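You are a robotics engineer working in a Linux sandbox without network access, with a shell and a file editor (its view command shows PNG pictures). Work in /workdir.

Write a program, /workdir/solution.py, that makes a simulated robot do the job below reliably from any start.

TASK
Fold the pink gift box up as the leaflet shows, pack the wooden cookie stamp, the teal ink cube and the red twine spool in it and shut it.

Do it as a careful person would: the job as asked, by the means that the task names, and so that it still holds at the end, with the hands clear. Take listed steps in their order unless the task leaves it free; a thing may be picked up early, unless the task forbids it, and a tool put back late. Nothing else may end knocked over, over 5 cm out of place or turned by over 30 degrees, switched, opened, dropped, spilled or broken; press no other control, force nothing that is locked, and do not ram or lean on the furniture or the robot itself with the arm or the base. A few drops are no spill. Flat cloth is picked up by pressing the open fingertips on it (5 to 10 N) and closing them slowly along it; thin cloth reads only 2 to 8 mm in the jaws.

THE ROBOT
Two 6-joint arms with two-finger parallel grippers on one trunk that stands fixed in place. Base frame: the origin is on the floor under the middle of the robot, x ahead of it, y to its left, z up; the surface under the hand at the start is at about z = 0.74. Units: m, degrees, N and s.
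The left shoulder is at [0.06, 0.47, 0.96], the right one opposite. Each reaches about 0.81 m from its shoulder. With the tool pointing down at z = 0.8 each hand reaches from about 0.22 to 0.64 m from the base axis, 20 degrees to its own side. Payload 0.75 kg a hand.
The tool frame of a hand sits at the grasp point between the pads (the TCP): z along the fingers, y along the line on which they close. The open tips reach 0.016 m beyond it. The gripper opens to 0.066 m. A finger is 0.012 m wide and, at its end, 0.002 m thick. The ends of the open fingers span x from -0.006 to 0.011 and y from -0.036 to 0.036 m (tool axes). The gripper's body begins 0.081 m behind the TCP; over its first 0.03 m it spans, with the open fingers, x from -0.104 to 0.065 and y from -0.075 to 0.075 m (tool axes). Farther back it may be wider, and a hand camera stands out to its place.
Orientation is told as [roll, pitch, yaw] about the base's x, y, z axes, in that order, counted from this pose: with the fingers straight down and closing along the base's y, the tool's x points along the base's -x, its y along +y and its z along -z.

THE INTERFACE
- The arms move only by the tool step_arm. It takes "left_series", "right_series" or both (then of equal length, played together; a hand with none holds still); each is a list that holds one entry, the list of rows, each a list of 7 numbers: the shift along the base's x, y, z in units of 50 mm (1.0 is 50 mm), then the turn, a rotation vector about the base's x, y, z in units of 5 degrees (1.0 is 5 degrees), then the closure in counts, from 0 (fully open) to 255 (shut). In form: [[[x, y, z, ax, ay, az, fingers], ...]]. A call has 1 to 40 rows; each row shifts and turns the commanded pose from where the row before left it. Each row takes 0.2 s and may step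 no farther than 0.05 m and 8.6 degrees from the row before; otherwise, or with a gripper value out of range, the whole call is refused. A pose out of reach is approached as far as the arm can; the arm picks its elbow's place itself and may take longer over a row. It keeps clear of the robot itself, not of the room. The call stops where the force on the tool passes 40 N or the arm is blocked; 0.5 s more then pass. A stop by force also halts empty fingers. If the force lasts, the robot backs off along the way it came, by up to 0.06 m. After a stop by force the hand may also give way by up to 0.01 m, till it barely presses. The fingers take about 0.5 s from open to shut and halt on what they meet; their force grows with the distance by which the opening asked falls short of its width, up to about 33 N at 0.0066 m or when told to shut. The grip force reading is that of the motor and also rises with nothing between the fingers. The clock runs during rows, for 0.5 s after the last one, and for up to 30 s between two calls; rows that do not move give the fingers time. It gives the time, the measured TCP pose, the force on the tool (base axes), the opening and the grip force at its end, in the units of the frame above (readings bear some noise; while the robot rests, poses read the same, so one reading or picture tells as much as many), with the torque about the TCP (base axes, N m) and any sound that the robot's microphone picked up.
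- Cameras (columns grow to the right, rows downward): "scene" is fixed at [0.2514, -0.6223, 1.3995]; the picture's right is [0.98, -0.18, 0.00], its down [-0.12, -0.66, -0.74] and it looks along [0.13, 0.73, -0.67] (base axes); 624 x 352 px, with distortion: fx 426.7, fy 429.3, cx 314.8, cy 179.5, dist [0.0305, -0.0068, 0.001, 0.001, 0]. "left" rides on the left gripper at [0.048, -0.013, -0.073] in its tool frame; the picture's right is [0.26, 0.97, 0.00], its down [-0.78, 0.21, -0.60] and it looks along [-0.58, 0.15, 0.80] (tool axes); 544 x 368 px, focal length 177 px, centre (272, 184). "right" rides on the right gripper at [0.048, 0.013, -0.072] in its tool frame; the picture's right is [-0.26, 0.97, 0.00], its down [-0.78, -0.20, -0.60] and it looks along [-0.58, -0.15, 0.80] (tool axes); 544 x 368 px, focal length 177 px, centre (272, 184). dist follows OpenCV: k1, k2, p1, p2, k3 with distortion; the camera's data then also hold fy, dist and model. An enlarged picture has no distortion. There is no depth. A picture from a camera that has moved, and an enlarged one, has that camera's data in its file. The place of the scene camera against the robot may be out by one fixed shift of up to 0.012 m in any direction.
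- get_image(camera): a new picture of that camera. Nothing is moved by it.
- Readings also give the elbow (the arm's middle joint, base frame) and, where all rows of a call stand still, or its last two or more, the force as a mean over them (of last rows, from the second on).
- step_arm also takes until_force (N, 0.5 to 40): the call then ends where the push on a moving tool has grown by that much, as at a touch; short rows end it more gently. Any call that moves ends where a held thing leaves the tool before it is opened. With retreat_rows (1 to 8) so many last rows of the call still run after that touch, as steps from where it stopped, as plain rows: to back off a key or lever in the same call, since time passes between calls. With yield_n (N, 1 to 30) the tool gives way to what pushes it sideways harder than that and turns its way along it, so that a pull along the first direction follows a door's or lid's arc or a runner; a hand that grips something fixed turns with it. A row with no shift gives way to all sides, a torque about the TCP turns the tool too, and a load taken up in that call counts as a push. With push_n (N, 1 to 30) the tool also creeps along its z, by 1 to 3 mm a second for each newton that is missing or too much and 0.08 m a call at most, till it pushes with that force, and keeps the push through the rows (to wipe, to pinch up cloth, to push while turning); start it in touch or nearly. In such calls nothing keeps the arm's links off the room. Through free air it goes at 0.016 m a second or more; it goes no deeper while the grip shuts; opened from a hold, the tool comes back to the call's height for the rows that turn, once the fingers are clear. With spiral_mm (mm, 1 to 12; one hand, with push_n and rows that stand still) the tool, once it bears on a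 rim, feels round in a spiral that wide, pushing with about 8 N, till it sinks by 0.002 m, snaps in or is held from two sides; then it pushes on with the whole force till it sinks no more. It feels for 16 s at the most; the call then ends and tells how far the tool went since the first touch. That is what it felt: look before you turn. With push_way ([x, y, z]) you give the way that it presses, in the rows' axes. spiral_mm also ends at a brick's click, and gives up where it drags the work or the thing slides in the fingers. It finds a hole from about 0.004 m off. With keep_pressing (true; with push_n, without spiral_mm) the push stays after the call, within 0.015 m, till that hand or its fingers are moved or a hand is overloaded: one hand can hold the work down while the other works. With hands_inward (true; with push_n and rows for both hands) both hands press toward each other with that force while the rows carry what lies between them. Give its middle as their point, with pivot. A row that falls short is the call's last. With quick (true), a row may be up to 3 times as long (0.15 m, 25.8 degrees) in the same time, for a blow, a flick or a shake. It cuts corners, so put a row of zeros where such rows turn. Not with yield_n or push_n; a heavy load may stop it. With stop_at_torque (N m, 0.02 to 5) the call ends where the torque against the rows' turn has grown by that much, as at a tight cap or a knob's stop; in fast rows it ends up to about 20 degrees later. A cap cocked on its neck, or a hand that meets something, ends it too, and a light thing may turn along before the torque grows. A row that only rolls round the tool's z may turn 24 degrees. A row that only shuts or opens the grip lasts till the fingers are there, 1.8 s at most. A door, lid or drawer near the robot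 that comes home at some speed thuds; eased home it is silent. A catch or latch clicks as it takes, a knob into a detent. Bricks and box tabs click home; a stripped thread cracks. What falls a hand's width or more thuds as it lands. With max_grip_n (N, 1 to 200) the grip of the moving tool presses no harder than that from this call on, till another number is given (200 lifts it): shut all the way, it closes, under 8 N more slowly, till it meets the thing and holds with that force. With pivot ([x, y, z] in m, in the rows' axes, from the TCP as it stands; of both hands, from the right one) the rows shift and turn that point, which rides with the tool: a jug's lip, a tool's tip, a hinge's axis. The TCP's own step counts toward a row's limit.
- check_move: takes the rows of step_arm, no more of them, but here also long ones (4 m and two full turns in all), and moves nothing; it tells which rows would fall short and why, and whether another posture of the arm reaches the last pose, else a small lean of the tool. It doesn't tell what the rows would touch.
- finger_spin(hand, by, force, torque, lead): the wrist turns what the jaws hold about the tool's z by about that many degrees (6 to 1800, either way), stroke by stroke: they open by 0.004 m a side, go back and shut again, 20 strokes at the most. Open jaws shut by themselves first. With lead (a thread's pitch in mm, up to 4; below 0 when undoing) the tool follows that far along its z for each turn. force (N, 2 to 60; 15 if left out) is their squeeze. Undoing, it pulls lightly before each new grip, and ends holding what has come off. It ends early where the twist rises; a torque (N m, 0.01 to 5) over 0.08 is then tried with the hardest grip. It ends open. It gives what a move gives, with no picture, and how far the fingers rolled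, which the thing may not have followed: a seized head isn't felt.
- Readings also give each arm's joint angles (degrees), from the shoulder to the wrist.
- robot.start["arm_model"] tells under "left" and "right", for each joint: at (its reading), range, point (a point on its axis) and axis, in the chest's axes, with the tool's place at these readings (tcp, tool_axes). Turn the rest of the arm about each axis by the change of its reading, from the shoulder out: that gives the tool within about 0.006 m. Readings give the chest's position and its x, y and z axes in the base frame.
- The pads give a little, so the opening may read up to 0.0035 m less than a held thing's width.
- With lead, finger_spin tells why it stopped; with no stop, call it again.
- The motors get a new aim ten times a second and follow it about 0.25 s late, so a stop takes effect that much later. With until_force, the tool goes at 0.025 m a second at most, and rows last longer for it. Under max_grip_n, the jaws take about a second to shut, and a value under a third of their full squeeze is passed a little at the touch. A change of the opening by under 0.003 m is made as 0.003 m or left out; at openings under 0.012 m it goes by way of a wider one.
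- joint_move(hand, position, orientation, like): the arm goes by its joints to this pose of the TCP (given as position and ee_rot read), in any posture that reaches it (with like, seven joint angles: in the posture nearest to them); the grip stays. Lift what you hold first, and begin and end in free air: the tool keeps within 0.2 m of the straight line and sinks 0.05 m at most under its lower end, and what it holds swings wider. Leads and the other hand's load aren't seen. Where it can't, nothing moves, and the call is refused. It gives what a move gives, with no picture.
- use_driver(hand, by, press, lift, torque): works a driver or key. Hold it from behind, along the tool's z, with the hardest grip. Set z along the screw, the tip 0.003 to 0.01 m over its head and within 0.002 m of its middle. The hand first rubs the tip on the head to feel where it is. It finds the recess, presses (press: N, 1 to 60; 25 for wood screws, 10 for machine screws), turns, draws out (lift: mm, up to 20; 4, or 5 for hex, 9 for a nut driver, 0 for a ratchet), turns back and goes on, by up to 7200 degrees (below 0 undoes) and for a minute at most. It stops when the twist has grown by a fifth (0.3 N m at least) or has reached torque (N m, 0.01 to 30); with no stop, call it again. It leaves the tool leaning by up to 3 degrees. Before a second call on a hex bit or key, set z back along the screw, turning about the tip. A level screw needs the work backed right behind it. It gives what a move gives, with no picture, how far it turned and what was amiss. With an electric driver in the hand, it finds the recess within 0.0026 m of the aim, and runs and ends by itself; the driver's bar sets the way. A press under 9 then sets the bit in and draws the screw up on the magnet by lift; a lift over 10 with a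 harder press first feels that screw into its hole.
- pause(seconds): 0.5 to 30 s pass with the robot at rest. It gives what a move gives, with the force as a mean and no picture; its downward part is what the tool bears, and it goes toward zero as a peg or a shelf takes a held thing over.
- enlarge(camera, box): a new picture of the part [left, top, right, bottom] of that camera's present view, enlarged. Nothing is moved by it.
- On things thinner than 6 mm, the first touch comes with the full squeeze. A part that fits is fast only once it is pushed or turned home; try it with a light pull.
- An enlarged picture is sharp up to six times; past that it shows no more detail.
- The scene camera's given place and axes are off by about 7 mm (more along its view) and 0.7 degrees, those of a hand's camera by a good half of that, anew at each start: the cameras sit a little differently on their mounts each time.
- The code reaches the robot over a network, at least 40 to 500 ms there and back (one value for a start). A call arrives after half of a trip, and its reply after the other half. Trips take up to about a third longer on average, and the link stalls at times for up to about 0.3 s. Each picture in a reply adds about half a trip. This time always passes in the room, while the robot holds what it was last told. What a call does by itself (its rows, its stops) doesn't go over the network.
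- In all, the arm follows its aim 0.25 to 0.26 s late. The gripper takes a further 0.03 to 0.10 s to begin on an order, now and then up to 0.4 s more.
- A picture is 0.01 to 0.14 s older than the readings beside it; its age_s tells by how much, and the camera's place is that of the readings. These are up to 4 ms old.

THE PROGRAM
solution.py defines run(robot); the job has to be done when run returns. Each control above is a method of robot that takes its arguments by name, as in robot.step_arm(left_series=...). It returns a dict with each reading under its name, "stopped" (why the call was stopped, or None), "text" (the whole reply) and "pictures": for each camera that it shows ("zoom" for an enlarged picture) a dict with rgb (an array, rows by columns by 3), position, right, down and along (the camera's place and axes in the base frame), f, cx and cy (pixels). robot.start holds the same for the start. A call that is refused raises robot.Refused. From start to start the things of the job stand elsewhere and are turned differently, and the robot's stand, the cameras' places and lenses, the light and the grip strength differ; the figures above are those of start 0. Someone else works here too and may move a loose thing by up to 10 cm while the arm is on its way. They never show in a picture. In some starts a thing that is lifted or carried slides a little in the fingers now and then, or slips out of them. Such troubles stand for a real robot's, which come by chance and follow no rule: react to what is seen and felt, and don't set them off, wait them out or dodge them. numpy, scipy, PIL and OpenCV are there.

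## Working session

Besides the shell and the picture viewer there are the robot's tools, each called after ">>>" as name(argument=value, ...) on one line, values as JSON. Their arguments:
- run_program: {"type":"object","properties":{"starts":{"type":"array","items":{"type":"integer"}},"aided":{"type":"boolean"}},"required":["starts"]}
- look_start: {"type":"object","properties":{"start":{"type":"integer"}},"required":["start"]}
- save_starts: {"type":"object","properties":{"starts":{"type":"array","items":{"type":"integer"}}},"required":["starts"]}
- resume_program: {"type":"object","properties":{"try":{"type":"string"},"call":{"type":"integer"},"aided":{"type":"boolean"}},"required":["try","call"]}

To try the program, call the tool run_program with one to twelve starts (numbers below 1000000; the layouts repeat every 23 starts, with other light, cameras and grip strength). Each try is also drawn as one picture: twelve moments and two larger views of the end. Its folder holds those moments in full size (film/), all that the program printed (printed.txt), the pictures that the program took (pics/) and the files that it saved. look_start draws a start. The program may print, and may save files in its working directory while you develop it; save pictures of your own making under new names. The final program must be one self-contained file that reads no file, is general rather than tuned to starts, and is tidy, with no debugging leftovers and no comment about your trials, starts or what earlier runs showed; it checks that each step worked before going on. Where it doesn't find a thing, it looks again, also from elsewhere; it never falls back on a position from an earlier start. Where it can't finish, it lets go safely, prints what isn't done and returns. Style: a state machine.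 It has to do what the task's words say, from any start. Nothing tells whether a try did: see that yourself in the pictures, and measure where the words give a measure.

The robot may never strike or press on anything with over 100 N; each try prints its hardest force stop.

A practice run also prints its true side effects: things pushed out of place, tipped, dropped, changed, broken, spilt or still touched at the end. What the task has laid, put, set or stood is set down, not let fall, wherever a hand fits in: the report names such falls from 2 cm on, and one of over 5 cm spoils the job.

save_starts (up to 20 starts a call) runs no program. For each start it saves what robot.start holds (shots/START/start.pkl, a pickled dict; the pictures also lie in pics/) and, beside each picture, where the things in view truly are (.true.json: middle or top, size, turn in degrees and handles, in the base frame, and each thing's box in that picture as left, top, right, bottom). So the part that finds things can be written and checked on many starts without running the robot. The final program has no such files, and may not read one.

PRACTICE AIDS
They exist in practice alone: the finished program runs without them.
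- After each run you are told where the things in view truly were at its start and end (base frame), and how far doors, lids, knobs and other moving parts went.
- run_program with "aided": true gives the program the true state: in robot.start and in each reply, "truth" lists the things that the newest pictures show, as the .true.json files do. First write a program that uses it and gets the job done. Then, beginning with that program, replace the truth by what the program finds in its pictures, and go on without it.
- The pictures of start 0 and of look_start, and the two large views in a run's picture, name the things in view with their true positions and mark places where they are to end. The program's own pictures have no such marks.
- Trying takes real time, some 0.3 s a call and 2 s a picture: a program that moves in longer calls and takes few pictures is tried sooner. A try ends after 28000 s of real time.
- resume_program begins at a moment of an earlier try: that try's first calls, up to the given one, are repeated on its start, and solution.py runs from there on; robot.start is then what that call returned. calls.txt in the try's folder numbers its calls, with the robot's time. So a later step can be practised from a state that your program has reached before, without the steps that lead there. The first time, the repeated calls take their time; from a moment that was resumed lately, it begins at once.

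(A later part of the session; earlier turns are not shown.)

```bash
cd /workdir; cat src/a_geometry.py src/b_arm.py src/c_blank.py
```

```text
import time
from itertools import product
from typing import NamedTuple

import cv2
import numpy as np
from scipy.ndimage import map_coordinates
from scipy.spatial.distance import cdist
from scipy.spatial.transform import Rotation

MM = 0.001
TABLE = 0.74
CARD = 0.003
SIDES = ("left", "right")
X, Y, Z = np.eye(3)
DOWN = np.diag([-1.0, 1.0, -1.0])          # tool axes with the fingers straight down
TIP = np.array([0.0025, 0.0, 0.016])       # middle of the fingertips in the tool frame
OPEN_GAP = 0.066
STAND = (0.15, 0.83)                       # front edge and top of the plate that the arms stand on
GUARD = 0.022                              # the arms refuse to come nearer to it


def unit(v):
    v = np.asarray(v, float)
    return v / np.linalg.norm(v)


def cross(a, b):
    a, b = np.asarray(a, float), np.asarray(b, float)
    return a[..., [1, 2, 0]] * b[..., [2, 0, 1]] - a[..., [2, 0, 1]] * b[..., [1, 2, 0]]


def rotation(v):
    """Matrix of a rotation vector."""
    x, y, z = v
    angle = (x * x + y * y + z * z) ** 0.5
    if angle < 1e-12:
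        return np.eye(3)
    k = np.array([[0, -z, y], [z, 0, -x], [-y, x, 0]]) / angle
    return np.eye(3) + np.sin(angle) * k + (1 - np.cos(angle)) * k @ k


def turn(axis, degrees):
    return rotation(np.asarray(axis, float) * np.radians(degrees))


def rotvec(matrix):
    return Rotation.from_matrix(matrix).as_rotvec()


def frame(position=(0, 0, 0), axes=None):
    t = np.eye(4)
    t[:3, 3] = position
    if axes is not None:
        t[:3, :3] = axes
    return t


def apply(t, points):
    return np.asarray(points, float) @ t[:3, :3].T + t[:3, 3]


def inverse(t):
    return frame(-t[:3, :3].T @ t[:3, 3], t[:3, :3].T)


def blend(a, b, share):
    step = rotvec(b[:3, :3] @ a[:3, :3].T)
    return frame(a[:3, 3] + share * (b[:3, 3] - a[:3, 3]), rotation(share * step) @ a[:3, :3])


def apart(a, b):
    """Distance (m) and angle (degrees) between two frames."""
    cosine = (np.trace(a[:3, :3].T @ b[:3, :3]) - 1) / 2
    return np.linalg.norm(a[:3, 3] - b[:3, 3]), np.degrees(np.arccos(np.clip(cosine, -1, 1)))


def tool_axes(along, closing):
    """Tool axes with the fingers pointing along one direction and closing near another."""
    z = unit(along)
    y = unit(closing - np.dot(closing, z) * z)
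    return np.column_stack([cross(y, z), y, z])


def discomfort(margins):
    """Cost of margins that are ample at 1 and used up at 0."""
    return float((np.maximum(1 - np.array(margins), 0) ** 2).sum())


class Chain:
    """Kinematics of one arm, up to the middle of its fingertips."""

    JOINTS = [0, 1, 3, 4, 5, 6]

    def __init__(self, start, side):
        model = start["arm_model"][side]
        chest = np.array(start["chest position"])
        self.rest = np.radians(model["at"])[self.JOINTS]
        self.limits = np.radians(model["range"])[self.JOINTS]
        self.points = np.array(model["point"])[self.JOINTS] + chest
        self.axes = np.array([unit(model["axis"][j]) for j in self.JOINTS])
        axes = Rotation.from_matrix(np.array(model["tool_axes"]).T).as_matrix()
        self.tip = frame(np.array(model["tcp"]) + chest, axes) @ frame(TIP)
        self.upright = self.links(np.zeros(6))

    def links(self, q):
        """Tip frame, and each joint's point and axis."""
        r, t = np.eye(3), np.zeros(3)
        points, axes = np.empty((6, 3)), np.empty((6, 3))
        for j in range(6):
            points[j], axes[j] = r @ self.points[j] + t, r @ self.axes[j]
            r = r @ rotation(self.axes[j] * (q[j] - self.rest[j]))
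            t = points[j] - r @ self.points[j]
        return frame(t, r) @ self.tip, points, axes

    def forward(self, q):
        return self.links(q)[0]

    def jacobian(self, q):
        pose, points, axes = self.links(q)
        return pose, np.vstack([cross(axes, pose[:3, 3] - points).T, axes.T])

    def droop(self, q):
        """How far the arm's own weight pulls each joint past its command."""
        pose, points, axes = self.links(q)
        weights = [(1, 0.79, 0.3 * points[1] + 0.7 * points[2]), (2, 0.32, (points[2] + points[3]) / 2),
                   (3, 0.41, (points[3] + points[4]) / 2), (4, 0.12, points[4]),
                   (5, 0.6, apply(pose, [-0.015, 0, -0.115]))]
        torque = sum(cross(at - points, -9.81 * mass * Z) * (np.arange(6) <= last)[:, None]
                     for last, mass, at in weights)
        return (torque * axes).sum(1) * np.radians([0, 0.145, 0.19, 0.8, 0.8, 0])

    def solve(self, goal, q):
        """Joint angles nearest to q for a tip frame, and what is still missing (m)."""
        weights = np.array([1, 1, 1, 0.3, 0.3, 0.3])
        for _ in range(40):
            pose, jac = self.jacobian(q)
            miss = np.r_[goal[:3, 3] - pose[:3, 3], rotvec(goal[:3, :3] @ pose[:3, :3].T)] * weights
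            if np.abs(miss).max() < 5e-6:
                break
            jac = jac * weights[:, None]
            step = np.linalg.solve(jac.T @ jac + 1e-5 * np.eye(6), jac.T @ miss)
            q = np.clip(q + step * min(1, 0.4 / np.abs(step).max()), *self.limits.T)
        return q, np.linalg.norm(miss)

    def postures(self, poses):
        """Joint angles along some tip frames, and how badly the arm likes them (0 at best, 1 and more at a limit)."""
        poses = np.array(poses)
        tip, points, axes = self.upright
        upper, fore = points[2] - points[1], points[4] - points[2]
        a, b = np.linalg.norm(upper), np.linalg.norm(fore)
        reach = (poses @ np.r_[apply(inverse(tip), points[4]), 1])[:, :3] - points[1]
        d = np.linalg.norm(reach, axis=1)
        swing, slope = np.arctan2(reach[:, 1], reach[:, 0]), np.arccos(reach[:, 2] / d)
        shoulder = slope - np.arccos(np.clip((a * a + d * d - b * b) / (2 * a * d), -1, 1))
        forearm = slope + np.arccos(np.clip((b * b + d * d - a * a) / (2 * b * d), -1, 1))
        shoulder -= np.arctan2(upper[0], upper[2])
        wrist = Rotation.from_euler("ZY", np.c_[swing, forearm]).inv() * Rotation.from_matrix(
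            poses[:, :3, :3] @ tip[:3, :3].T)
        q = np.c_[swing, shoulder, forearm - shoulder, wrist.as_euler("ZYZ")]
        options = []
        for flip in (0, 1):
            option = q * [1, 1, 1, 1, 1 - 2 * flip, 1] + flip * np.pi * np.array([0, 0, 0, 1, 0, 1])
            rolls = np.unwrap(option[:, [3, 5]], axis=0)
            option[:, [3, 5]] = rolls - 2 * np.pi * np.round((rolls.max(0) + rolls.min(0)) / (4 * np.pi))
            option *= axes.sum(1).round()
            slack = np.degrees(np.minimum(option - self.limits[:, 0], self.limits[:, 1] - option)).min()
            whirl = np.degrees(np.abs(np.diff(option[:, 3]))).max(initial=0)
            ease = [(0.6 - d.max()) / 0.09, (d.min() - 0.17) / 0.08, slack / 15, 1.4 - whirl / 50,
                    0.3 + np.degrees(np.abs(option[:, 4])).min() / 30]
            options.append((discomfort(ease) + 0.01 * np.abs(option[:, 3]).mean(), option))
        return min(options, key=lambda pair: pair[0])


class Arm:
    """One arm: its calibration, its commanded pose and the play of its joints."""

    FRICTION = np.radians([0.2, 0.58, 0.45, 0.15, 0.1, 0.22])
    STIFFNESS = np.array([100, 390, 300, 60, 70, 20])

    def __init__(self, start, side):
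        self.side = side
        self.chain = Chain(start, side)
        self.offset = np.zeros(6)              # true joint angles less the readings
        self.mount = np.zeros(6)               # shift and turn of the camera on its mount
        self.read(start)
        self.command = frame(self.chain.forward(self.q - self.chain.droop(self.q))[:3, 3], DOWN)
        self.sag = np.zeros(6)                 # lead of the command that the model misses
        self.sense = np.zeros(6)               # which way each joint last went
        self.aim = self.q + self.offset
        self.strain = np.zeros(6)
        self.push = np.zeros(3)
        self.grip = 0

    def read(self, reply):
        angles = Rotation.from_euler("xyz", reply[self.side + "_ee_rot"], degrees=True)
        self.reading = frame(reply[self.side + "_position"], angles.as_matrix() @ DOWN) @ frame(TIP)
        coarse = np.radians(reply[self.side + "_joint angles"])[Chain.JOINTS]
        pose, jac = self.chain.jacobian(coarse)
        miss = self.reading[:3, 3] - pose[:3, 3]
        self.q = coarse + jac[:3].T @ np.linalg.solve(jac[:3] @ jac[:3].T + 1e-4 * np.eye(3), miss)
        self.gap = reply[self.side + "_finger_gap"]
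        self.force = np.array(reply[self.side + "_ft_force"])

    @property
    def rest_pose(self):
        return frame([0.3, 0.4 if self.side == "left" else -0.3, 0.98], DOWN)

    @property
    def pose(self):
        """Where the fingertips truly are."""
        return self.chain.forward(self.q + self.offset)

    @property
    def target(self):
        """Where the fingertips were last sent."""
        return self.chain.forward(self.aim)

    def row(self, aim, grip, push):
        """The step_arm row for these true joint angles, this closure and this force on the work."""
        strain = self.chain.jacobian(aim)[1][:3].T @ push / self.STIFFNESS
        moved = aim + strain - self.aim - self.strain
        self.sense = np.clip(self.sense + moved / np.radians(0.06), -1, 1)
        self.aim, self.strain, self.grip, self.push = aim, strain, grip, push
        lead = self.sag + strain + self.sense * self.FRICTION - self.chain.droop(aim)
        goal = self.chain.forward(aim - self.offset + lead)
        old, new = self.command @ frame(-TIP), goal @ frame(-TIP)
        self.command = goal
        shift = (new[:3, 3] - old[:3, 3]) / 0.05
        spin = np.degrees(rotvec(new[:3, :3] @ old[:3, :3].T)) / 5
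        return [float(v) for v in np.r_[shift, spin]] + [int(round(grip))]

    def learn_sag(self, share):
        """After a move through free air, take up what the joints still lack."""
        self.sag = np.clip(self.sag + share * (self.aim - self.offset - self.q), -0.015, 0.015)

    def restart(self):
        """After a stop the command is the reading."""
        self.command = self.reading
        self.aim = self.q + self.offset
        self.sense, self.strain, self.push = np.zeros(6), np.zeros(6), np.zeros(3)


def mirrored(half):
    return half + [(x, -y) for x, y in half[::-1] if y != 0]


HALF_OUTLINE = [
    (-111.8, 0), (-113.1, 5), (-116.8, 8.6), (-121.7, 9.8), (-121.7, 90), (-119.5, 90), (-118.2, 120),
    (-104, 145), (-66.3, 145), (-61.5, 140.5), (-61, 93), (-59.5, 95), (-59.8, 157.5), (-56, 157.5),
    (-53.3, 224), (-42.5, 224), (-40, 226.6), (-22, 226.6), (-19.5, 224), (19.5, 224), (22, 226.6),
    (40, 226.6), (42.5, 224), (53.3, 224), (56, 157.5), (59.8, 157.5), (59.5, 95), (61, 93),
    (61.5, 140.5), (66.3, 145), (104, 145), (118.2, 120), (119.5, 92), (122, 90), (124.5, 84),
    (126.5, 93), (130, 100.8), (140.4, 113.6), (154.3, 125.3), (172.5, 137), (211, 137), (230, 84),
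    (238, 84), (238, 78.7), (272, 78.7), (282, 77), (290, 71), (294, 63), (295, 55), (295, 0)]
OUTLINE = np.array(mirrored(HALF_OUTLINE)) * MM


def outline_samples(step=0.005):
    """Points along the flat blank's top edge, with their outward normals."""
    points, normals = [], []
    for a, b in zip(OUTLINE, np.roll(OUTLINE, -1, 0)):
        length = np.linalg.norm(b - a)
        in_slit = max(abs(abs(a[0]) - 0.0605), abs(abs(b[0]) - 0.0605)) < 0.002
        if length < step or in_slit:
            continue
        count = int(length / step)
        for share in (np.arange(count) + 0.5) / count:
            points.append([*(a + share * (b - a)), CARD])
            normals.append([(a - b)[1] / length, (b - a)[0] / length, 0])
    return np.array(points), np.array(normals)


EDGE_POINTS, EDGE_NORMALS = outline_samples()


def lying(x, y, yaw):
    """Frame of a thing that lies on the table."""
    return frame([x, y, TABLE], rotation([0, 0, yaw]))




def side_panels(side, s):
    """The panels on one side of the blank: parent, a point of the crease, outward heading, corners."""
    ear = [(61, 90), (61.5, 140.5), (66.3, 145), (104, 145), (118.2, 120), (119.5, 90)]
    wing = [(124.5, 82.5), (126.5, 93), (130, 100.8), (140.4, 113.6), (154.3, 125.3), (172.5, 137),
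            (211, 137), (230, 82.5)]
    panels = {
        "front ear": ("front", (-90, 90), [(-x, y) for x, y in ear]),
        "back ear": ("back", (90, 90), ear),
        "outer": ("base", (0, 93.3), [(-59.7, 93.3), (-59.7, 156.4), (59.7, 156.4), (59.7, 93.3)]),
        "top": (side + " outer", (0, 156.4), [(-56, 156.4), (-56, 163), (56, 163), (56, 156.4)]),
        "inner": (side + " top", (0, 163), [(-56, 163), (-53.3, 224), (53.3, 224), (56, 163)]),
        "wing": ("lid", (180, 82.5), wing)}
    return {f"{side} {name}": (parent, (x, s * y), 90 * s, [(u, s * v) for u, v in corners])
            for name, (parent, (x, y), corners) in panels.items()}


PANELS = {
    "base": (None, (0, 0), 0, mirrored([(-59, 93.3), (59, 93.3)])),
    "front": ("base", (-59, 0), 180, mirrored([(-121.7, 90), (-59, 90)])),
    "back": ("base", (59, 0), 0, mirrored([(59, 90), (122, 90)])),
    "lid": ("back", (122, 0), 0, mirrored([(122, 82.5), (237, 82.5)])),
    "tuck": ("lid", (237, 0), 0, mirrored([(237, 78.7)] + HALF_OUTLINE[-6:-1])),
    **side_panels("left", 1), **side_panels("right", -1)}


def borders(corners):
    """Outward normals and distances of a convex panel's edges."""
    corners = np.array(corners) * MM
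    normals = (np.roll(corners, -1, 0) - corners)[:, ::-1] * [1, -1]
    normals /= np.linalg.norm(normals, axis=1, keepdims=True)
    normals *= np.sign(((corners - corners.mean(0)) * normals).sum(1))[:, None]
    return normals, (corners * normals).sum(1)


BORDERS = {name: borders(panel[3]) for name, panel in PANELS.items()}


class Carton:
    """The box as far as it is folded: its place on the table and the angle of every crease."""

    def __init__(self, place, angles=None):
        self.place = np.array(place, float)
        self.angles = {name: 0.0 for name in PANELS} | (angles or {})
        self.frames = {}

    def bent(self, angles):
        return Carton(self.place, self.angles | angles)

    @property
    def base(self):
        return lying(*self.place)

    def crease(self, name):
        """Frame on a panel's crease, fixed to its parent: x outward, z to the inside of the fold."""
        parent, (x, y), heading, _ = PANELS[name]
        return self.panel(parent) @ frame([x * MM, y * MM, 0], turn(Z, heading))

    def flap(self, name):
        """The crease's frame, turned with the panel."""
        return self.crease(name) @ frame(axes=turn(Y, -self.angles[name]))

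    def panel(self, name):
        """Frame that takes a panel's points from the middle plane of the flat blank to their place."""
        parent, (x, y), heading, _ = PANELS[name]
        if parent is None:
            return self.base @ frame([0, 0, CARD / 2])
        if name not in self.frames:
            self.frames[name] = self.flap(name) @ inverse(frame([x * MM, y * MM, 0], turn(Z, heading)))
        return self.frames[name]

    def beside(self, name, points):
        """How far points lie beyond a panel's border, and how far to the inside of its middle plane."""
        local = apply(inverse(self.panel(name)), points)
        normals, distances = BORDERS[name]
        return (local[..., :2] @ normals.T - distances).max(-1), local[..., 2]
```

```bash
cd /workdir; cat src/d_vision.py src/e_motion.py
```

```text
class View:
    """A picture with its camera; a hand's view keeps the arm's reading for later correction."""

    def __init__(self, picture, arm=None):
        self.rgb = picture["rgb"].astype(np.float32)
        self.focal = np.array([picture["f"], picture.get("fy", picture["f"])])
        self.centre = np.array([picture["cx"], picture["cy"]]) - 0.5
        self.dist = picture.get("dist", np.zeros(5))
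        axes = np.column_stack([picture["right"], picture["down"], picture["along"]])
        self.given = frame(picture["position"], Rotation.from_matrix(axes).as_matrix())
        self.pose = self.given
        self.arm = arm
        if arm:
            self.q, self.gap = arm.q.copy(), arm.gap
            self.seat = inverse(arm.chain.forward(self.q)) @ self.given
            self.pose = self.corrected(arm.offset, arm.mount)

    def corrected(self, offset, mount):
        seat = frame(self.seat[:3, 3] + mount[:3], rotation(mount[3:]) @ self.seat[:3, :3])
        return self.arm.chain.forward(self.q + offset) @ seat

    def project(self, points, pose=None):
        """Pixels and depths of points in the base frame."""
        pose = self.pose if pose is None else pose
        local = (points - pose[:3, 3]) @ pose[:3, :3]
        flat = local[..., :2] / np.maximum(local[..., 2:], 1e-3)
        r2 = np.minimum((flat ** 2).sum(-1, keepdims=True), 2.0)
        flat = flat * (1 + self.dist[0] * r2 + self.dist[1] * r2 ** 2)
        return self.centre + self.focal * flat, local[..., 2]

    def sample(self, image, pixels):
        return map_coordinates(image, [pixels[..., 1], pixels[..., 0]], order=1, cval=np.nan)


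def find_outline(view, pose, box, reach):
    """Where the flat blank's edge shows within reach pixels of where it is expected."""
    points, normals = apply(box, EDGE_POINTS), EDGE_NORMALS @ box[:3, :3].T
    pixels, depth = view.project(points, pose)
    along = view.project(points + 1e-4 * cross(Z, normals), pose)[0] - pixels
    out = np.column_stack([along[:, 1], -along[:, 0]])
    out /= np.linalg.norm(out, axis=1, keepdims=True) + 1e-12
    out *= np.sign(((view.project(points + 1e-4 * normals, pose)[0] - pixels) * out).sum(1))[:, None]
    steps = np.arange(-reach - 3, reach + 3.01, 0.5)
    line = pixels[:, None] + out[:, None] * steps[:, None]
    pink = view.sample(view.rgb[..., 0] - view.rgb[..., 1], line)
    red = view.sample(view.rgb[..., 0], line)
    at = np.nan_to_num(pink[:, 4:-8] - pink[:, 8:-4]).argmax(1) + 6
    rows = np.arange(len(points))[:, None]
    window = pink[rows, at[:, None] + np.arange(-5, 6)]
    inner, outer = window[:, :1], window[:, -1:]
    shift = steps[at] + (np.clip((window - outer) / (inner - outer + 1e-6), -0.1, 1.1).sum(1) - 5.5) / 2
    lit = np.minimum(red[rows[:, 0], at + 6], red[rows[:, 0], at - 5]) > 0.6 * np.nanmax(red, initial=1) * 0.8
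    good = (depth > 0.02) & ((inner - outer)[:, 0] > 20) & lit & np.isfinite(shift)
    return np.flatnonzero(good), (pixels + out * shift[:, None])[good], out[good]


def robust_fit(residuals, start, spread, scale, rounds=6, prior=None):
    """Gauss-Newton with outlier weights and a prior of the given spread."""
    x = np.array(start, float)
    prior = x.copy() if prior is None else prior
    for _ in range(rounds):
        miss = residuals(x)
        jac = np.column_stack([(residuals(x + 1e-5 * e) - miss) / 1e-5 for e in np.eye(len(x))])
        weight = 1 / (1 + (miss / scale) ** 2) / scale ** 2
        normal = jac.T @ (jac * weight[:, None]) + np.diag(1 / spread ** 2)
        x -= np.linalg.solve(normal, jac.T @ (weight * miss) + (x - prior) / spread ** 2)
    return x


def lock_on(view, box):
    """Edge matches of one view, found by letting its camera drift toward the blank."""
    x = np.zeros(6)

    def pose(x):
        return frame(view.pose[:3, 3] + x[:3], rotation(x[3:]) @ view.pose[:3, :3])

    for reach in (24, 14, 7, 3):
        index, pixels, out = find_outline(view, pose(x), box, reach)
        if len(index) < 25:
            return None
        points = apply(box, EDGE_POINTS[index])

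        def misses(x):
            return ((view.project(points, pose(x))[0] - pixels) * out).sum(1)

        x = robust_fit(misses, x, np.r_[[0.004] * 3, [0.03] * 3], max(0.5, reach / 4), 4, np.zeros(6))
    return (index, pixels, out) if np.median(np.abs(misses(x))) < 0.5 else None


def calibrate(arms, views, place):
    """Fit joint offsets, camera mounts and the blank's place to views of the flat blank."""
    found = [(view, lock_on(view, lying(*place))) for view in views]
    found = [(view, match) for view, match in found if match]
    slot = {arm.side: 3 + 13 * k for k, arm in enumerate(arms)}
    x = np.concatenate([place] + [np.r_[arm.offset, arm.mount, 0] for arm in arms])
    prior = np.r_[place, np.zeros(13 * len(arms))]
    per_arm = np.r_[np.radians([0.5, 0.5, 0.5, 2, 2, 2]), [0.004] * 3, np.radians([0.4] * 3), 0.5]
    spread = np.concatenate([[0.05, 0.05, 0.2]] + [per_arm] * len(arms))

    def misses(x):
        box, parts = lying(*x[:3]), []
        for view, (index, pixels, out) in found:
            own = x[slot[view.arm.side]:]
            seen = view.project(apply(box, EDGE_POINTS[index]), view.corrected(own[:6], own[6:12]))[0]
            parts.append(((seen - pixels) * out).sum(1) + own[12])
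        return np.concatenate(parts)

    for scale in (8, 2, 0.8):
        x = robust_fit(misses, x, spread, scale, 3, prior)
    for arm in arms:
        own = x[slot[arm.side]:]
        arm.aim = arm.aim + own[:6] - arm.offset
        arm.offset, arm.mount = own[:6].copy(), own[6:12].copy()
    return x[:3], np.median(np.abs(misses(x))), [view for view, _ in found]


class Trouble(Exception):
    """A step did not work."""


class Stance(NamedTuple):
    """Where a hand's fingertips are to be, its opening, and the force that it puts on the work."""
    pose: np.ndarray
    gap: float
    push: np.ndarray = np.zeros(3)


class Course(list):
    """Stances in their order, with the stages that they make up as attributes."""

    def __init__(self, **stages):
        super().__init__(stance for stage in stages.values() for stance in stage)
        vars(self).update(stages)


def closure(gap):
    return 255 * (1 - np.clip(gap / OPEN_GAP, 0, 1))


def finger_size(depth):
    """Half the width, and the thickness, of a finger so many millimetres from its end."""
    return 6 + 24 * min(depth / 52, 1), 2 + 25 * min(depth / 52, 1)


def hand_balls():
    """Balls that fill a shut hand: centre in the tip frame, radius, and the way in which they open."""
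    balls = []
    for depth, s, k in product((10, 20, 32, 46, 64, 84), (1, -1), (-1, 0, 1)):
        width, thickness = finger_size(depth)
        balls.append((k * (width - thickness / 2), s * thickness / 2, -depth, thickness / 2, s))
    balls += [(x, y, -114, 18, 0) for x, y in product((-15, 11), (-59, -30, 0, 30, 59))]
    balls += [(x, y, z, 16, 0) for x, y, z in product((-91, -65), (-10, 10), (-112, -135))]
    balls += [(47, y, -108, 17, 0) for y in (-14, 14)] + [(0, 0, z, 36, 0) for z in (-150, -185, -216)]
    return np.array(balls) * [MM, MM, MM, MM, 0.5]


HAND_BALLS = hand_balls()
ARM_RADII = np.r_[HAND_BALLS[:, 3], [0.033] * 5]


def arm_balls(arm, q, gap):
    pose, joints, _ = arm.chain.links(q)
    forearm = joints[4] + np.linspace(0.15, 0.9, 5)[:, None] * (joints[2] - joints[4])
    return np.vstack([apply(pose, HAND_BALLS[:, :3] + gap * HAND_BALLS[:, 4:] * Y), forearm])


def room_left(centres, carton, touched=()):
    """Distance of points from the box's panels, but for those to be touched."""
    room = np.ones(centres.shape[:-1])
    for name in PANELS if carton else ():
        if name not in touched:
            beyond, height = carton.beside(name, centres)
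            room = np.minimum(room, np.hypot(np.maximum(beyond, 0), height) - CARD / 2)
    return room


class Body:
    """Both arms and the cameras."""

    def __init__(self, robot):
        self.robot = robot
        self.arms = {side: Arm(robot.start, side) for side in SIDES}
        self.left, self.right = self.arms["left"], self.arms["right"]
        self.blocks = []                       # frames and half sizes of the things to keep clear of

    def call(self, name, **arguments):
        reply = getattr(self.robot, name)(**arguments)
        if "left_position" in reply:
            for arm in self.arms.values():
                arm.read(reply)
        return reply

    def look(self, camera):
        return View(self.call("get_image", camera=camera)["pictures"][camera], self.arms.get(camera))

    def trace(self, courses, speed):
        """Joint angles, closure and force for each row and arm, on straight lines through the stances."""
        paths = {arm: [] for arm in courses}
        last = {arm: Stance(arm.target, OPEN_GAP * (1 - arm.grip / 255), arm.push) for arm in courses}
        for stances in zip(*courses.values()):
            count = 1
            for arm, new in zip(courses, stances):
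                distance, angle = apart(last[arm].pose, new.pose)
                count = max(count, distance / (0.2 * speed), angle / 6.5, abs(new.gap - last[arm].gap) / 0.022)
            count = int(np.ceil(count - 1e-6))
            for arm, new in zip(courses, stances):
                old, q = last[arm], paths[arm][-1][0] if paths[arm] else arm.aim
                for share in np.arange(1, count + 1) / count:
                    q, miss = arm.chain.solve(blend(old.pose, new.pose, share), q)
                    if miss > 0.002:
                        raise Trouble(f"the {arm.side} hand does not reach {np.round(new.pose[:3, 3], 3)}")
                    gap, push = old.gap + share * (new.gap - old.gap), old.push + share * (new.push - old.push)
                    paths[arm].append((q, closure(gap), push))
                last[arm] = new
        return paths

    def play(self, paths, **options):
        """Run joint paths, given by arm; tells why it was stopped, if it was."""
        length = max(len(path) for path in paths.values())
        for first in range(0, length, 40):
            rows = range(first, min(first + 40, length))
            series = {arm.side + "_series": [[arm.row(*path[min(k, len(path) - 1)]) for k in rows]]
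                      for arm, path in paths.items()}
            reply = self.call("step_arm", **series, **options)
            if reply["stopped"]:
                for arm in paths:
                    arm.restart()
                return reply["stopped"]
        return None

    def go(self, courses, speed, **options):
        return self.play(self.trace(courses, speed), **options)

    def move(self, arm, poses, speed=0.1, gap=None, push=(0, 0, 0), **options):
        gap = OPEN_GAP * (1 - arm.grip / 255) if gap is None else gap
        return self.go({arm: [Stance(pose, gap, np.array(push, float)) for pose in poses]}, speed, **options)

    def other(self, arm):
        return self.left if arm is self.right else self.right

    def clearances(self, arm, path, gaps, carton, touched=()):
        """For each set of joint angles, the room around the arm; the fingertips may come down to the table."""
        other = self.other(arm)
        centres = np.array([arm_balls(arm, q, gap) for q, gap in zip(path, gaps)])
        between = cdist(centres.reshape(-1, 3), arm_balls(other, other.aim, other.gap)) - ARM_RADII
        between = between.min(1).reshape(len(path), -1) - 0.012
        over_table = np.where(ARM_RADII > 0.01, centres[..., 2] - TABLE, 1)
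        as_read = np.array([arm_balls(arm, q - arm.offset, OPEN_GAP) for q in path])
        stand = np.maximum(as_read[..., 0] - STAND[0], as_read[..., 2] - STAND[1]) - GUARD
        blocks = [(np.abs(apply(inverse(place), centres)) - half).max(-1) for place, half in self.blocks]
        rooms = [room_left(centres, carton, touched), between, over_table, stand, *blocks]
        return (np.minimum.reduce(rooms) - ARM_RADII).min(1)

    def choose(self, arm, courses, carton, touched=(), still=None):
        """Of some courses, the one that leaves the arm most at ease, and its first joint angles.
        The box lies still for so many stances."""
        rated = sorted(((*arm.chain.postures([s.pose for s in course]), course) for course in courses),
                       key=lambda entry: entry[0])
        best = (np.inf, None, None)
        for cost, path, course in rated:
            if cost >= best[0]:
                break
            room = self.clearances(arm, path, [s.gap for s in course], carton, touched)[:still].min()
            best = min(best, (cost + discomfort([room / 0.01]), path[0], course), key=lambda entry: entry[0])
        self.cost = best[0]
        return best[2], arm.chain.solve(best[2][0].pose, best[1])[0]

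    def route(self, arm, goal, gap, carton):
        """Joint angles, one set a row, of a way through free air to the goal's joint angles."""
        def lifted(q, height):
            here = arm.chain.forward(q)
            return arm.chain.solve(frame(height * Z) @ here @ frame([0, 0, -height / 3]), q)[0]

        def rows(corners):
            path = [corners[0]]
            for a, b in zip(corners, corners[1:]):
                frames = [arm.chain.forward(a + s * (b - a)) for s in np.linspace(0, 1, 7)]
                distance, angle = 6 * np.max([apart(*pair) for pair in zip(frames, frames[1:])], 0)
                count = int(np.ceil(max(distance / 0.035, angle / 7, np.degrees(np.abs(b - a).max()) / 10)))
                path += [a + (b - a) * (k + 1) / count for k in range(count)]
            return path

        rest = arm.chain.postures([arm.rest_pose])[1][0]
        heights = sorted(product((0, 0.06, 0.14), repeat=2), key=sum)
        best = (-1, None)
        for via, (first, last) in product(([], [rest]), heights):
            path = rows([arm.aim, lifted(arm.aim, first), *via, lifted(goal, last), goal]) + [goal]
            room = self.clearances(arm, path, [gap] * len(path), carton)
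            above = [apply(arm.chain.forward(q), [0, 0, 0])[2] - TABLE for q in path]
            room = np.minimum(room, above)
            best = max(best, (room.min() - min(0.015, room[0], room[-1]), path), key=lambda pair: pair[0])
            if best[0] > -0.002:
                break
        return best[1][1:]

    def travel(self, arm, courses, carton, touched=(), still=None):
        """Go through free air to the beginning of the best of some courses, and give that course."""
        course, goal = self.choose(arm, courses, carton, touched, still)
        if apart(arm.chain.forward(goal), course[0].pose)[0] > 0.002:
            raise Trouble(f"the {arm.side} hand does not reach {np.round(course[0].pose[:3, 3], 3)}")
        path = self.route(arm, goal, max(course[0].gap, arm.gap), carton)
        if self.play({arm: [(q, closure(course[0].gap), np.zeros(3)) for q in path]}):
            raise Trouble(f"the {arm.side} hand was stopped on its way")
        return course

    def park(self, arm, carton):
        self.travel(arm, [[Stance(arm.rest_pose, OPEN_GAP)]], carton)

    def press(self, arm, force, rows=3):
        """Bear on whatever the fingertips touch with this force."""
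        shares = np.arange(1, rows + 1) / rows
        return self.play({arm: [(arm.aim, arm.grip, arm.push + s * (force - arm.push)) for s in shares]})

    def squeeze(self, arm, gap, rows=4, **options):
        """Open or shut the fingers where the hand is."""
        return self.play({arm: [(arm.aim, closure(gap), arm.push)] * rows}, **options)

    def settle(self, arm, within=0.0008, tries=3):
        """In free air, close in on the last target."""
        for _ in range(tries):
            if not within < apart(arm.pose, arm.target)[0] < 0.012:
                break
            lack = arm.aim - arm.offset - arm.q
            arm.learn_sag(0.7)
            arm.sense = np.where(np.abs(lack) > np.radians(0.12), np.sign(lack), arm.sense)
            self.play({arm: [(arm.aim, arm.grip, arm.push)] * 2})
```

```bash
cd /workdir; cat src/f_moves.py
```

```text
def leaning(heading, lean):
    """Direction from the fingertips to the wrist."""
    return turn(Z, heading) @ turn(Y, lean) @ Z


def hand_at(place, point, wrist, closing, finger=0.0):
    """Tip frame for a point (mm) and directions in a frame; finger is that point's offset on the closing line."""
    axes = tool_axes(-np.asarray(wrist, float), np.asarray(closing, float))
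    return place @ frame(np.asarray(point, float) * MM, axes) @ frame([0, -finger, 0])


def raised(pose, height):
    return frame(height * Z) @ pose


def pinching(carton, name, along, hand, lean, gap, x, height=0.0):
    """One fingertip stands on the card at a flap's crease, the other lies outward of it."""
    height += 1.5 + 2 * np.sin(np.radians(max(-lean, 0)))
    return Stance(hand_at(carton.crease(name), (x, along, height), leaning(0, lean), hand * X, -hand * gap / 2), gap)


def pinch_courses(carton, name, length, along, roll):
    x = max(length * np.cos(np.radians(carton.angles[name])) - 63.3, -5)
    for hand in (1, -1):
        steps = [(2, x, 45), (2, x + 3, 25), (2, x + 1, 5), (2, x, 5), (2, x, 0), (-roll / 2, x, 0), (-roll, x, 0)]
        yield [pinching(carton, name, along, hand, lean, OPEN_GAP, x, height) for lean, x, height in steps]


def pinch_up(body, carton, name, length, along, roll):
    """Lift a flap a little: the outer fingertip pinches its edge, and the hand rolls in about the inner one."""
    arm, crease, load = body.left, carton.crease(name), -24 * Z
    course = body.travel(arm, pinch_courses(carton, name, length, along, roll), carton, list(PANELS))
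    hand = np.sign(course[0].pose[:3, 1] @ crease[:3, 0])
    body.go({arm: course[1:3]}, 0.08)
    body.go({arm: course[3:4]}, 0.1)
    body.settle(arm)
    body.go({arm: course[4:5]}, 0.02)
    body.press(arm, load)
    body.squeeze(arm, 0, 6, max_grip_n=6)
    gap = arm.gap
    x = (apply(inverse(crease), arm.pose[:3, 3])[0] - gap / 2) / MM
    rolling = [pinching(carton, name, along, hand, -lean, gap, x).pose for lean in (0, 2, *np.linspace(4, roll, 6))]
    body.move(arm, rolling, 0.05, push=load)
    body.call("pause", seconds=3)
    held = arm.gap > 0.04
    body.squeeze(arm, OPEN_GAP, 3)
    body.move(arm, [raised(arm.target, 0.003), pinching(carton, name, along, hand, 0, OPEN_GAP, x + 4, 45).pose])
    return held


def backed(pose, distance):
    return pose @ frame([0, 0, -distance])


def hook_courses(carton, top, lean=6):
    """One fingertip comes down behind the lifted front wall (second stance), hooks it and folds it over."""
    def lifting(angle):
        """The wall's edge keeps its place on the pad, where it could not slide."""
        return 58.5 * slope(angle) - (60 * np.sin(np.radians(rest)) - 2) * leaning(0, lean)

    rest = carton.angles["front"]
    tips = [(69, 0, 50), (67, 0, 2), *(lifting(angle) for angle in np.linspace(rest, 80, 6)),
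            *(turn(Y, -angle) @ [46, 0, -2.5] for angle in np.linspace(85, top, 8))]
    gaps = [OPEN_GAP] * 8 + list(np.linspace(OPEN_GAP, 0.03, 8))
    for hand in (1, -1):
        yield [Stance(hand_at(carton.crease("front"), tip, leaning(0, lean), hand * X, hand * gap / 2), gap)
               for tip, gap in zip(tips, gaps)]


def flap_courses(carton, side):
    """The open fingertips come down on a flat side."""
    s = sign_of(side)
    for heading, lean, hand in product((70, 90, 110), (30, 20), (1, -1)):
        pose = hand_at(carton.base, (0, s * 180, 3), leaning(s * heading, lean), hand * X)
        yield [Stance(raised(pose, height), OPEN_GAP) for height in (0.04, 0.006, 0)]


def hold_down(body, carton, side, force=18):
    arm = body.arms[side]
    course = body.travel(arm, flap_courses(carton, side), carton, side_panels_of(side)[:3])
    body.go({arm: course[1:2]}, 0.1)
    body.go({arm: course[2:]}, 0.02)
    body.press(arm, -force * Z)


def hand_axes(heading, lean, roll):
    """Tool axes for a hand that leans toward a heading; at no roll the fingers close in the plane of the lean."""
    return turn(Z, heading) @ turn(Y, lean) @ turn(Z, roll - 90) @ DOWN


FINGER_EDGES = np.array([(*(finger_size(depth) * turn(Z, angle)[:2, 0]), -depth)
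                         for depth in range(0, 60, 2) for angle in range(0, 360, 30)]) * MM


def against(carton, name, point, axes):
    """The shut hand's tip frame over a point (mm) of a flap, with the fingers just touching its outer face."""
    flap = carton.flap(name)
    pose = frame(apply(flap, np.array([*point, 0]) * MM), carton.base[:3, :3] @ axes)
    beyond, height = carton.beside(name, apply(pose, FINGER_EDGES))
    return frame(-flap[:3, 2] * (height[beyond < 0].max() + CARD / 2)) @ pose


def sign_of(side):
    return 1 if side == "left" else -1


def ear_courses(carton, side, end, top=152):
    """The shut fingertips get behind an ear, low down, swing it in (to the ninth stance) and let it come back."""
    name, s = f"{side} {end} ear", sign_of(side)
    point = (45, -15 * np.sign(carton.crease(name)[2, 1]))
    angles = [*np.linspace(carton.angles[name], top, 7), top - 25, top - 55]
    shares = np.clip(np.array(angles) / top, 0, 1)
    states = [carton.bent({name: angle, end: (1 - k) * carton.angles[end] + k * 92}) for angle, k in zip(angles, shares)]
    choices = {"back": ((62, 75), (110, 128, 146), (32, 40, 48), (24, 36)),
               "front": ((110, 140), (72, 90), (8, 20, 32), (30, 42))}[end]
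    for h0, h1, l0, l1, roll, twist in product(*choices, (0, 180), (0, 35, -35)):
        poses = [against(state, name, point, hand_axes(s * (h0 + k * (h1 - h0)), l0 + k * (l1 - l0), roll + twist))
                 for state, k in zip(states, shares)]
        first, last = (frame(-0.012 * states[k].flap(name)[:3, 2]) @ poses[k] for k in (0, -1))
        yield [Stance(pose, 0) for pose in (backed(first, 0.05), first, *poses, backed(last, 0.05))]


def grip_courses(carton, side, along):
    """The fingers come down on the front wall, one on each side."""
    s = sign_of(side)
    for lean in (20, 30):
        pose = hand_at(carton.flap("front"), (33, -s * along, 0), turn(Z, -s * lean) @ X, -s * Z)
        yield [Stance(backed(pose, 0.06), 0.04), Stance(pose, 0.04)]


def slope(angle):
    """Direction in a crease's frame, so many degrees up from outward."""
    return turn(Y, -angle) @ X


def on_inner(outer, curl, radius, off=1.5):
    """A point (mm, in the outer wall's crease frame) over the inner wall, for two angles of the rolled side."""
    inner = outer + curl
    return 63.1 * slope(outer) + 6.6 * slope(outer + curl / 2) + radius * slope(inner) + off * slope(inner - 90)


def side_stance(carton, side, tip, lean, gap, finger, hand):
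    """A hand that leans outward over a side, its lower (-1) or upper (1) fingertip at a point."""
    crease, s = carton.crease(side + " outer"), sign_of(side)
    return Stance(hand_at(crease, tip + [0, 12 * s, 0], turn(X, -8 * s) @ leaning(0, lean), hand * slope(-lean),
                          -hand * finger * gap / 2), gap)


def curl_courses(carton, side, lean=45, overlap=14):
    """The lower finger slips under a side's raised edge (third stance), then curls the side up and inward."""
    def lifting(outer, curl):
        if outer + curl < 90 - lean:
            return on_inner(outer, curl, 61) - overlap * leaning(0, lean)
        return on_inner(outer, curl, 61 - overlap, 2.5)

    shapes = [(12, 6), (22, 13), (32, 21), (45, 31), (60, 42), (76, 53), (90, 66)]
    tips = np.array([(152, 0, 60), (144, 0, 21), (119, 0, 21), *(lifting(*shape) for shape in shapes)])
    for hand in (1, -1):
        yield [side_stance(carton, side, tip, lean, OPEN_GAP, -1, hand) for tip in tips]


def roll_courses(carton, side, radius=40):
    """The upper fingertip folds the inner wall over, the lower one backs the outer wall, and they close on both."""
    outer, curl = carton.angles[side + " outer"], carton.angles[side + " top"] + carton.angles[side + " inner"]
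    for lean, hand in product((30, 22), (1, -1)):
        def pushing(outer, curl, off=3):
            return side_stance(carton, side, on_inner(outer, curl, radius, off), lean, OPEN_GAP, 1, hand)

        def pinching(curl):
            tip, less = on_inner(90, curl, radius), lean * (180 - curl) / 80
            return side_stance(carton, side, tip, less, (2 - tip[0]) / np.cos(np.radians(less)) * MM, 1, hand)

        first = pushing(outer, curl, 22)
        yield [first._replace(pose=backed(first.pose, 0.05)), first,
               *(pushing(*shape) for shape in np.linspace((outer, curl), (90, 85), 6)),
               *(pinching(curl) for curl in np.linspace(100, 180, 9))]


def wing_courses(carton, goal, top=144):
    """The stances, stage by stage, in which the left hand raises the back wall by the lifted wing and then takes
    the box to the goal by its lid."""
    def swung(angle):
        keys = (0, 45, 70, 105, 135)
        lid, wing = np.interp(angle, keys, (0, 0, 0, 0, -3)), np.interp(angle, keys, (45, 30, 19, 6, 0))
        return carton.bent({"back": angle, "lid": lid, "left wing": wing})

    resting = {"back": 78, "lid": 0, "left wing": 0}
    for skew, hand in product((-18, -9, 0), (1, -1)):
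        def under(x, z):
            return Stance(hand_at(carton.crease("left wing"), (x, -12, z), leaning(1.1 * skew, 45),
                                  hand * leaning(1.1 * skew, -45), -hand * 0.015), 0.03)

        def holding(state, deeper=0.0, gap=0.0):
            pose = hand_at(state.flap("left wing"), (36, -12, 0), turn(Z, skew) @ X, hand * Z)
            return Stance(backed(pose, -deeper), gap)

        there, middle = Carton(goal, resting), Carton((carton.place + goal) / 2, resting)
        yield Course(
            start=[under(80, 50)], down=[under(64, 3)], grip=[under(44, 2), holding(swung(0))],
            swing=[holding(swung(angle)) for angle in np.linspace(9, top, 15)],
            back=[*(holding(swung(angle)) for angle in (130, 115, 100, 88)), holding(carton.bent(resting))],
            deeper=[holding(carton.bent(resting), depth, 0.018) for depth in (0, 0.06)],
            carry=[holding(state, 0.06) for state in (carton.bent(resting), middle, there)],
            leave=[holding(there, depth, 0.04) for depth in (0.06, -0.04)])


def raise_back_wall(body, carton, goal):
    arm = body.left
    course = body.travel(arm, wing_courses(carton, goal), carton, ["left wing", "lid", "tuck", "back"], 19)
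    body.go({arm: course.down}, 0.08)
    body.go({arm: course.grip}, 0.04, max_grip_n=30)
    body.squeeze(arm, 0, 5)
    if arm.gap < 0.0012:
        body.go({arm: course.grip[:1] + course.down + course.start}, 0.06)
        return False
    body.go({arm: course.swing}, 0.06)
    body.call("pause", seconds=5)
    body.go({arm: course.back}, 0.06)
    body.squeeze(arm, 0.018, 3)
    body.go({arm: course.deeper}, 0.05)
    body.squeeze(arm, 0, 5)
    body.move(body.right, [raised(body.right.target, 0.06)])
    body.park(body.right, carton.bent({"back": 78}))
    body.go({arm: course.carry}, 0.06)
    body.squeeze(arm, 0.04, 3)
    body.go({arm: course.leave}, 0.1)
    return True


def hook_front_wall(body, carton, top=170):
    """Fold the lifted front wall far over, so that it springs back to upright."""
    arm = body.left
    course = body.travel(arm, hook_courses(carton, top), carton, ["front", "base", "left front ear", "right front ear"])
    body.go({arm: course[1:2]}, 0.08)
    body.go({arm: course[2:]}, 0.04)
    body.call("pause", seconds=6)
    body.go({arm: course[8:-1][::-1]}, 0.06)
    body.move(arm, [raised(arm.target, 0.06)])


def drag_courses(carton, places):
    """The upright fingertips come down on the flat left side (third stance) and take the box through some places."""
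    for heading in (0, 180):
        poses = [hand_at(lying(*place), (0, 138, 3), Z, turn(Z, heading) @ X) for place in (carton.place, *places)]
        yield [Stance(pose, OPEN_GAP) for pose in (raised(poses[0], 0.04), raised(poses[0], 0.006), *poses)]


def drag(body, carton, places, force=22):
    arm = body.left
    course = body.travel(arm, drag_courses(carton, places), carton, side_panels_of("left")[:3], 3)
    body.go({arm: course[1:2]}, 0.1)
    body.settle(arm)
    body.go({arm: course[2:3]}, 0.02)
    body.press(arm, -force * Z)
    stances = []
    for old, new in zip(course[2:], course[3:]):
        way = (new.pose - old.pose)[:3, 3]
        push = -force * Z + 0.45 * force * way / max(np.linalg.norm(way), 0.005)
        stances += [Stance(blend(old.pose, new.pose, share), OPEN_GAP, push) for share in (0.05, 1)]
    body.go({arm: stances}, 0.05)
    body.press(arm, -force * Z)
    body.move(arm, [raised(arm.target, 0.003), raised(arm.target, 0.04)])


def push_ear(body, arm, carton, side, end, top=156):
    course = body.travel(arm, ear_courses(carton, side, end, top), carton, [f"{side} {end} ear"])
    body.go({arm: course[1:2]}, 0.08)
    body.settle(arm)
    body.go({arm: course[2:9]}, 0.04)
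    body.call("pause", seconds=4)
    body.go({arm: course[9:]}, 0.04)


def lid_courses(carton, side):
    """The fingers reach over a wing, one on each face, as far as the lid."""
    s = sign_of(side)
    for pitch, hand in product((10, 22), (1, -1)):
        pose = hand_at(carton.flap("lid"), (48, s * 55, 0), turn(Z, -s * pitch) @ Y * s, hand * Z)
        yield [Stance(backed(pose, 0.1), 0.05), Stance(pose, 0.05)]


class Hold:
    """A hand that grips a panel of the box, and with it moves the box or keeps it down."""

    def __init__(self, body, arm, carton, panel):
        self.body, self.arm, self.carton, self.panel = body, arm, carton, panel
        self.grasp = inverse(carton.panel(panel)) @ arm.target

    def pose(self, carton):
        return carton.panel(self.panel) @ self.grasp

    def take(self, poses, force=0, speed=0.05):
        self.body.move(self.arm, poses, speed, gap=0, push=-force * Z)

    def carry(self, places):
        """Slide the box through some places."""
        poses = [self.pose(Carton(place, self.carton.angles)) for place in places]
        self.take([raised(pose, 0.002) for pose in (self.arm.target, *poses)] + poses[-1:], 0, 0.06)
        self.carton = Carton(places[-1], self.carton.angles)

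    def let_go(self, way):
        self.body.press(self.arm, 0 * Z)
        self.body.squeeze(self.arm, 0.04, 3)
        self.body.move(self.arm, [backed(self.arm.target, way)])


def grip_lid(body, carton, side):
    """The right hand grips the lid from one side and pulls the back wall upright."""
    arm = body.right
    course = body.travel(arm, lid_courses(carton, side), carton, ["lid", side + " wing"])
    body.go({arm: course[1:]}, 0.06)
    body.settle(arm)
    body.squeeze(arm, 0, 7, max_grip_n=30)
    hold = Hold(body, arm, carton, "lid")
    body.press(arm, -12 * Z)
    angles = np.linspace((carton.angles["back"], carton.angles["lid"]), (91, -2), 4)
    hold.take([hold.pose(carton.bent({"back": back, "lid": lid})) for back, lid in angles], 12, 0.03)
    return hold


def side_panels_of(side):
    return [f"{side} {name}" for name in ("outer", "top", "inner", "front ear", "back ear")]


def curl_side(body, hold, carton, side):
    """The holding hand tips the box so that a side's edge rises; the left hand gets under it and curls it up."""
    arm, s = body.left, sign_of(side)
    course = body.travel(arm, curl_courses(carton, side), carton, side_panels_of(side))
    level, pivot = hold.arm.target, carton.base @ frame([0, -s * 0.0933, 0])
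    hold.take([pivot @ frame(axes=turn(X, s * 10)) @ inverse(pivot) @ level], 0, 0.03)
    body.go({arm: course[1:2]}, 0.06)
    body.settle(arm)
    body.go({arm: course[2:3]}, 0.04)
    hold.take([level], 12, 0.03)
    body.go({arm: course[3:]}, 0.04)
    body.call("pause", seconds=4)
    body.go({arm: course[6:-1][::-1]}, 0.05)
    body.move(arm, [frame(carton.base[:3, 1] * s * 0.04 + 0.03 * Z) @ arm.target])


def roll_side(body, carton, side):
    """Fold a side's inner wall over the ears and pinch it home."""
    arm = body.left
    course = body.travel(arm, roll_courses(carton, side), carton, side_panels_of(side))
    body.go({arm: course[1:2]}, 0.06)
    body.settle(arm)
    body.go({arm: course[2:]}, 0.04)
    body.squeeze(arm, 0, 8, max_grip_n=200)
```

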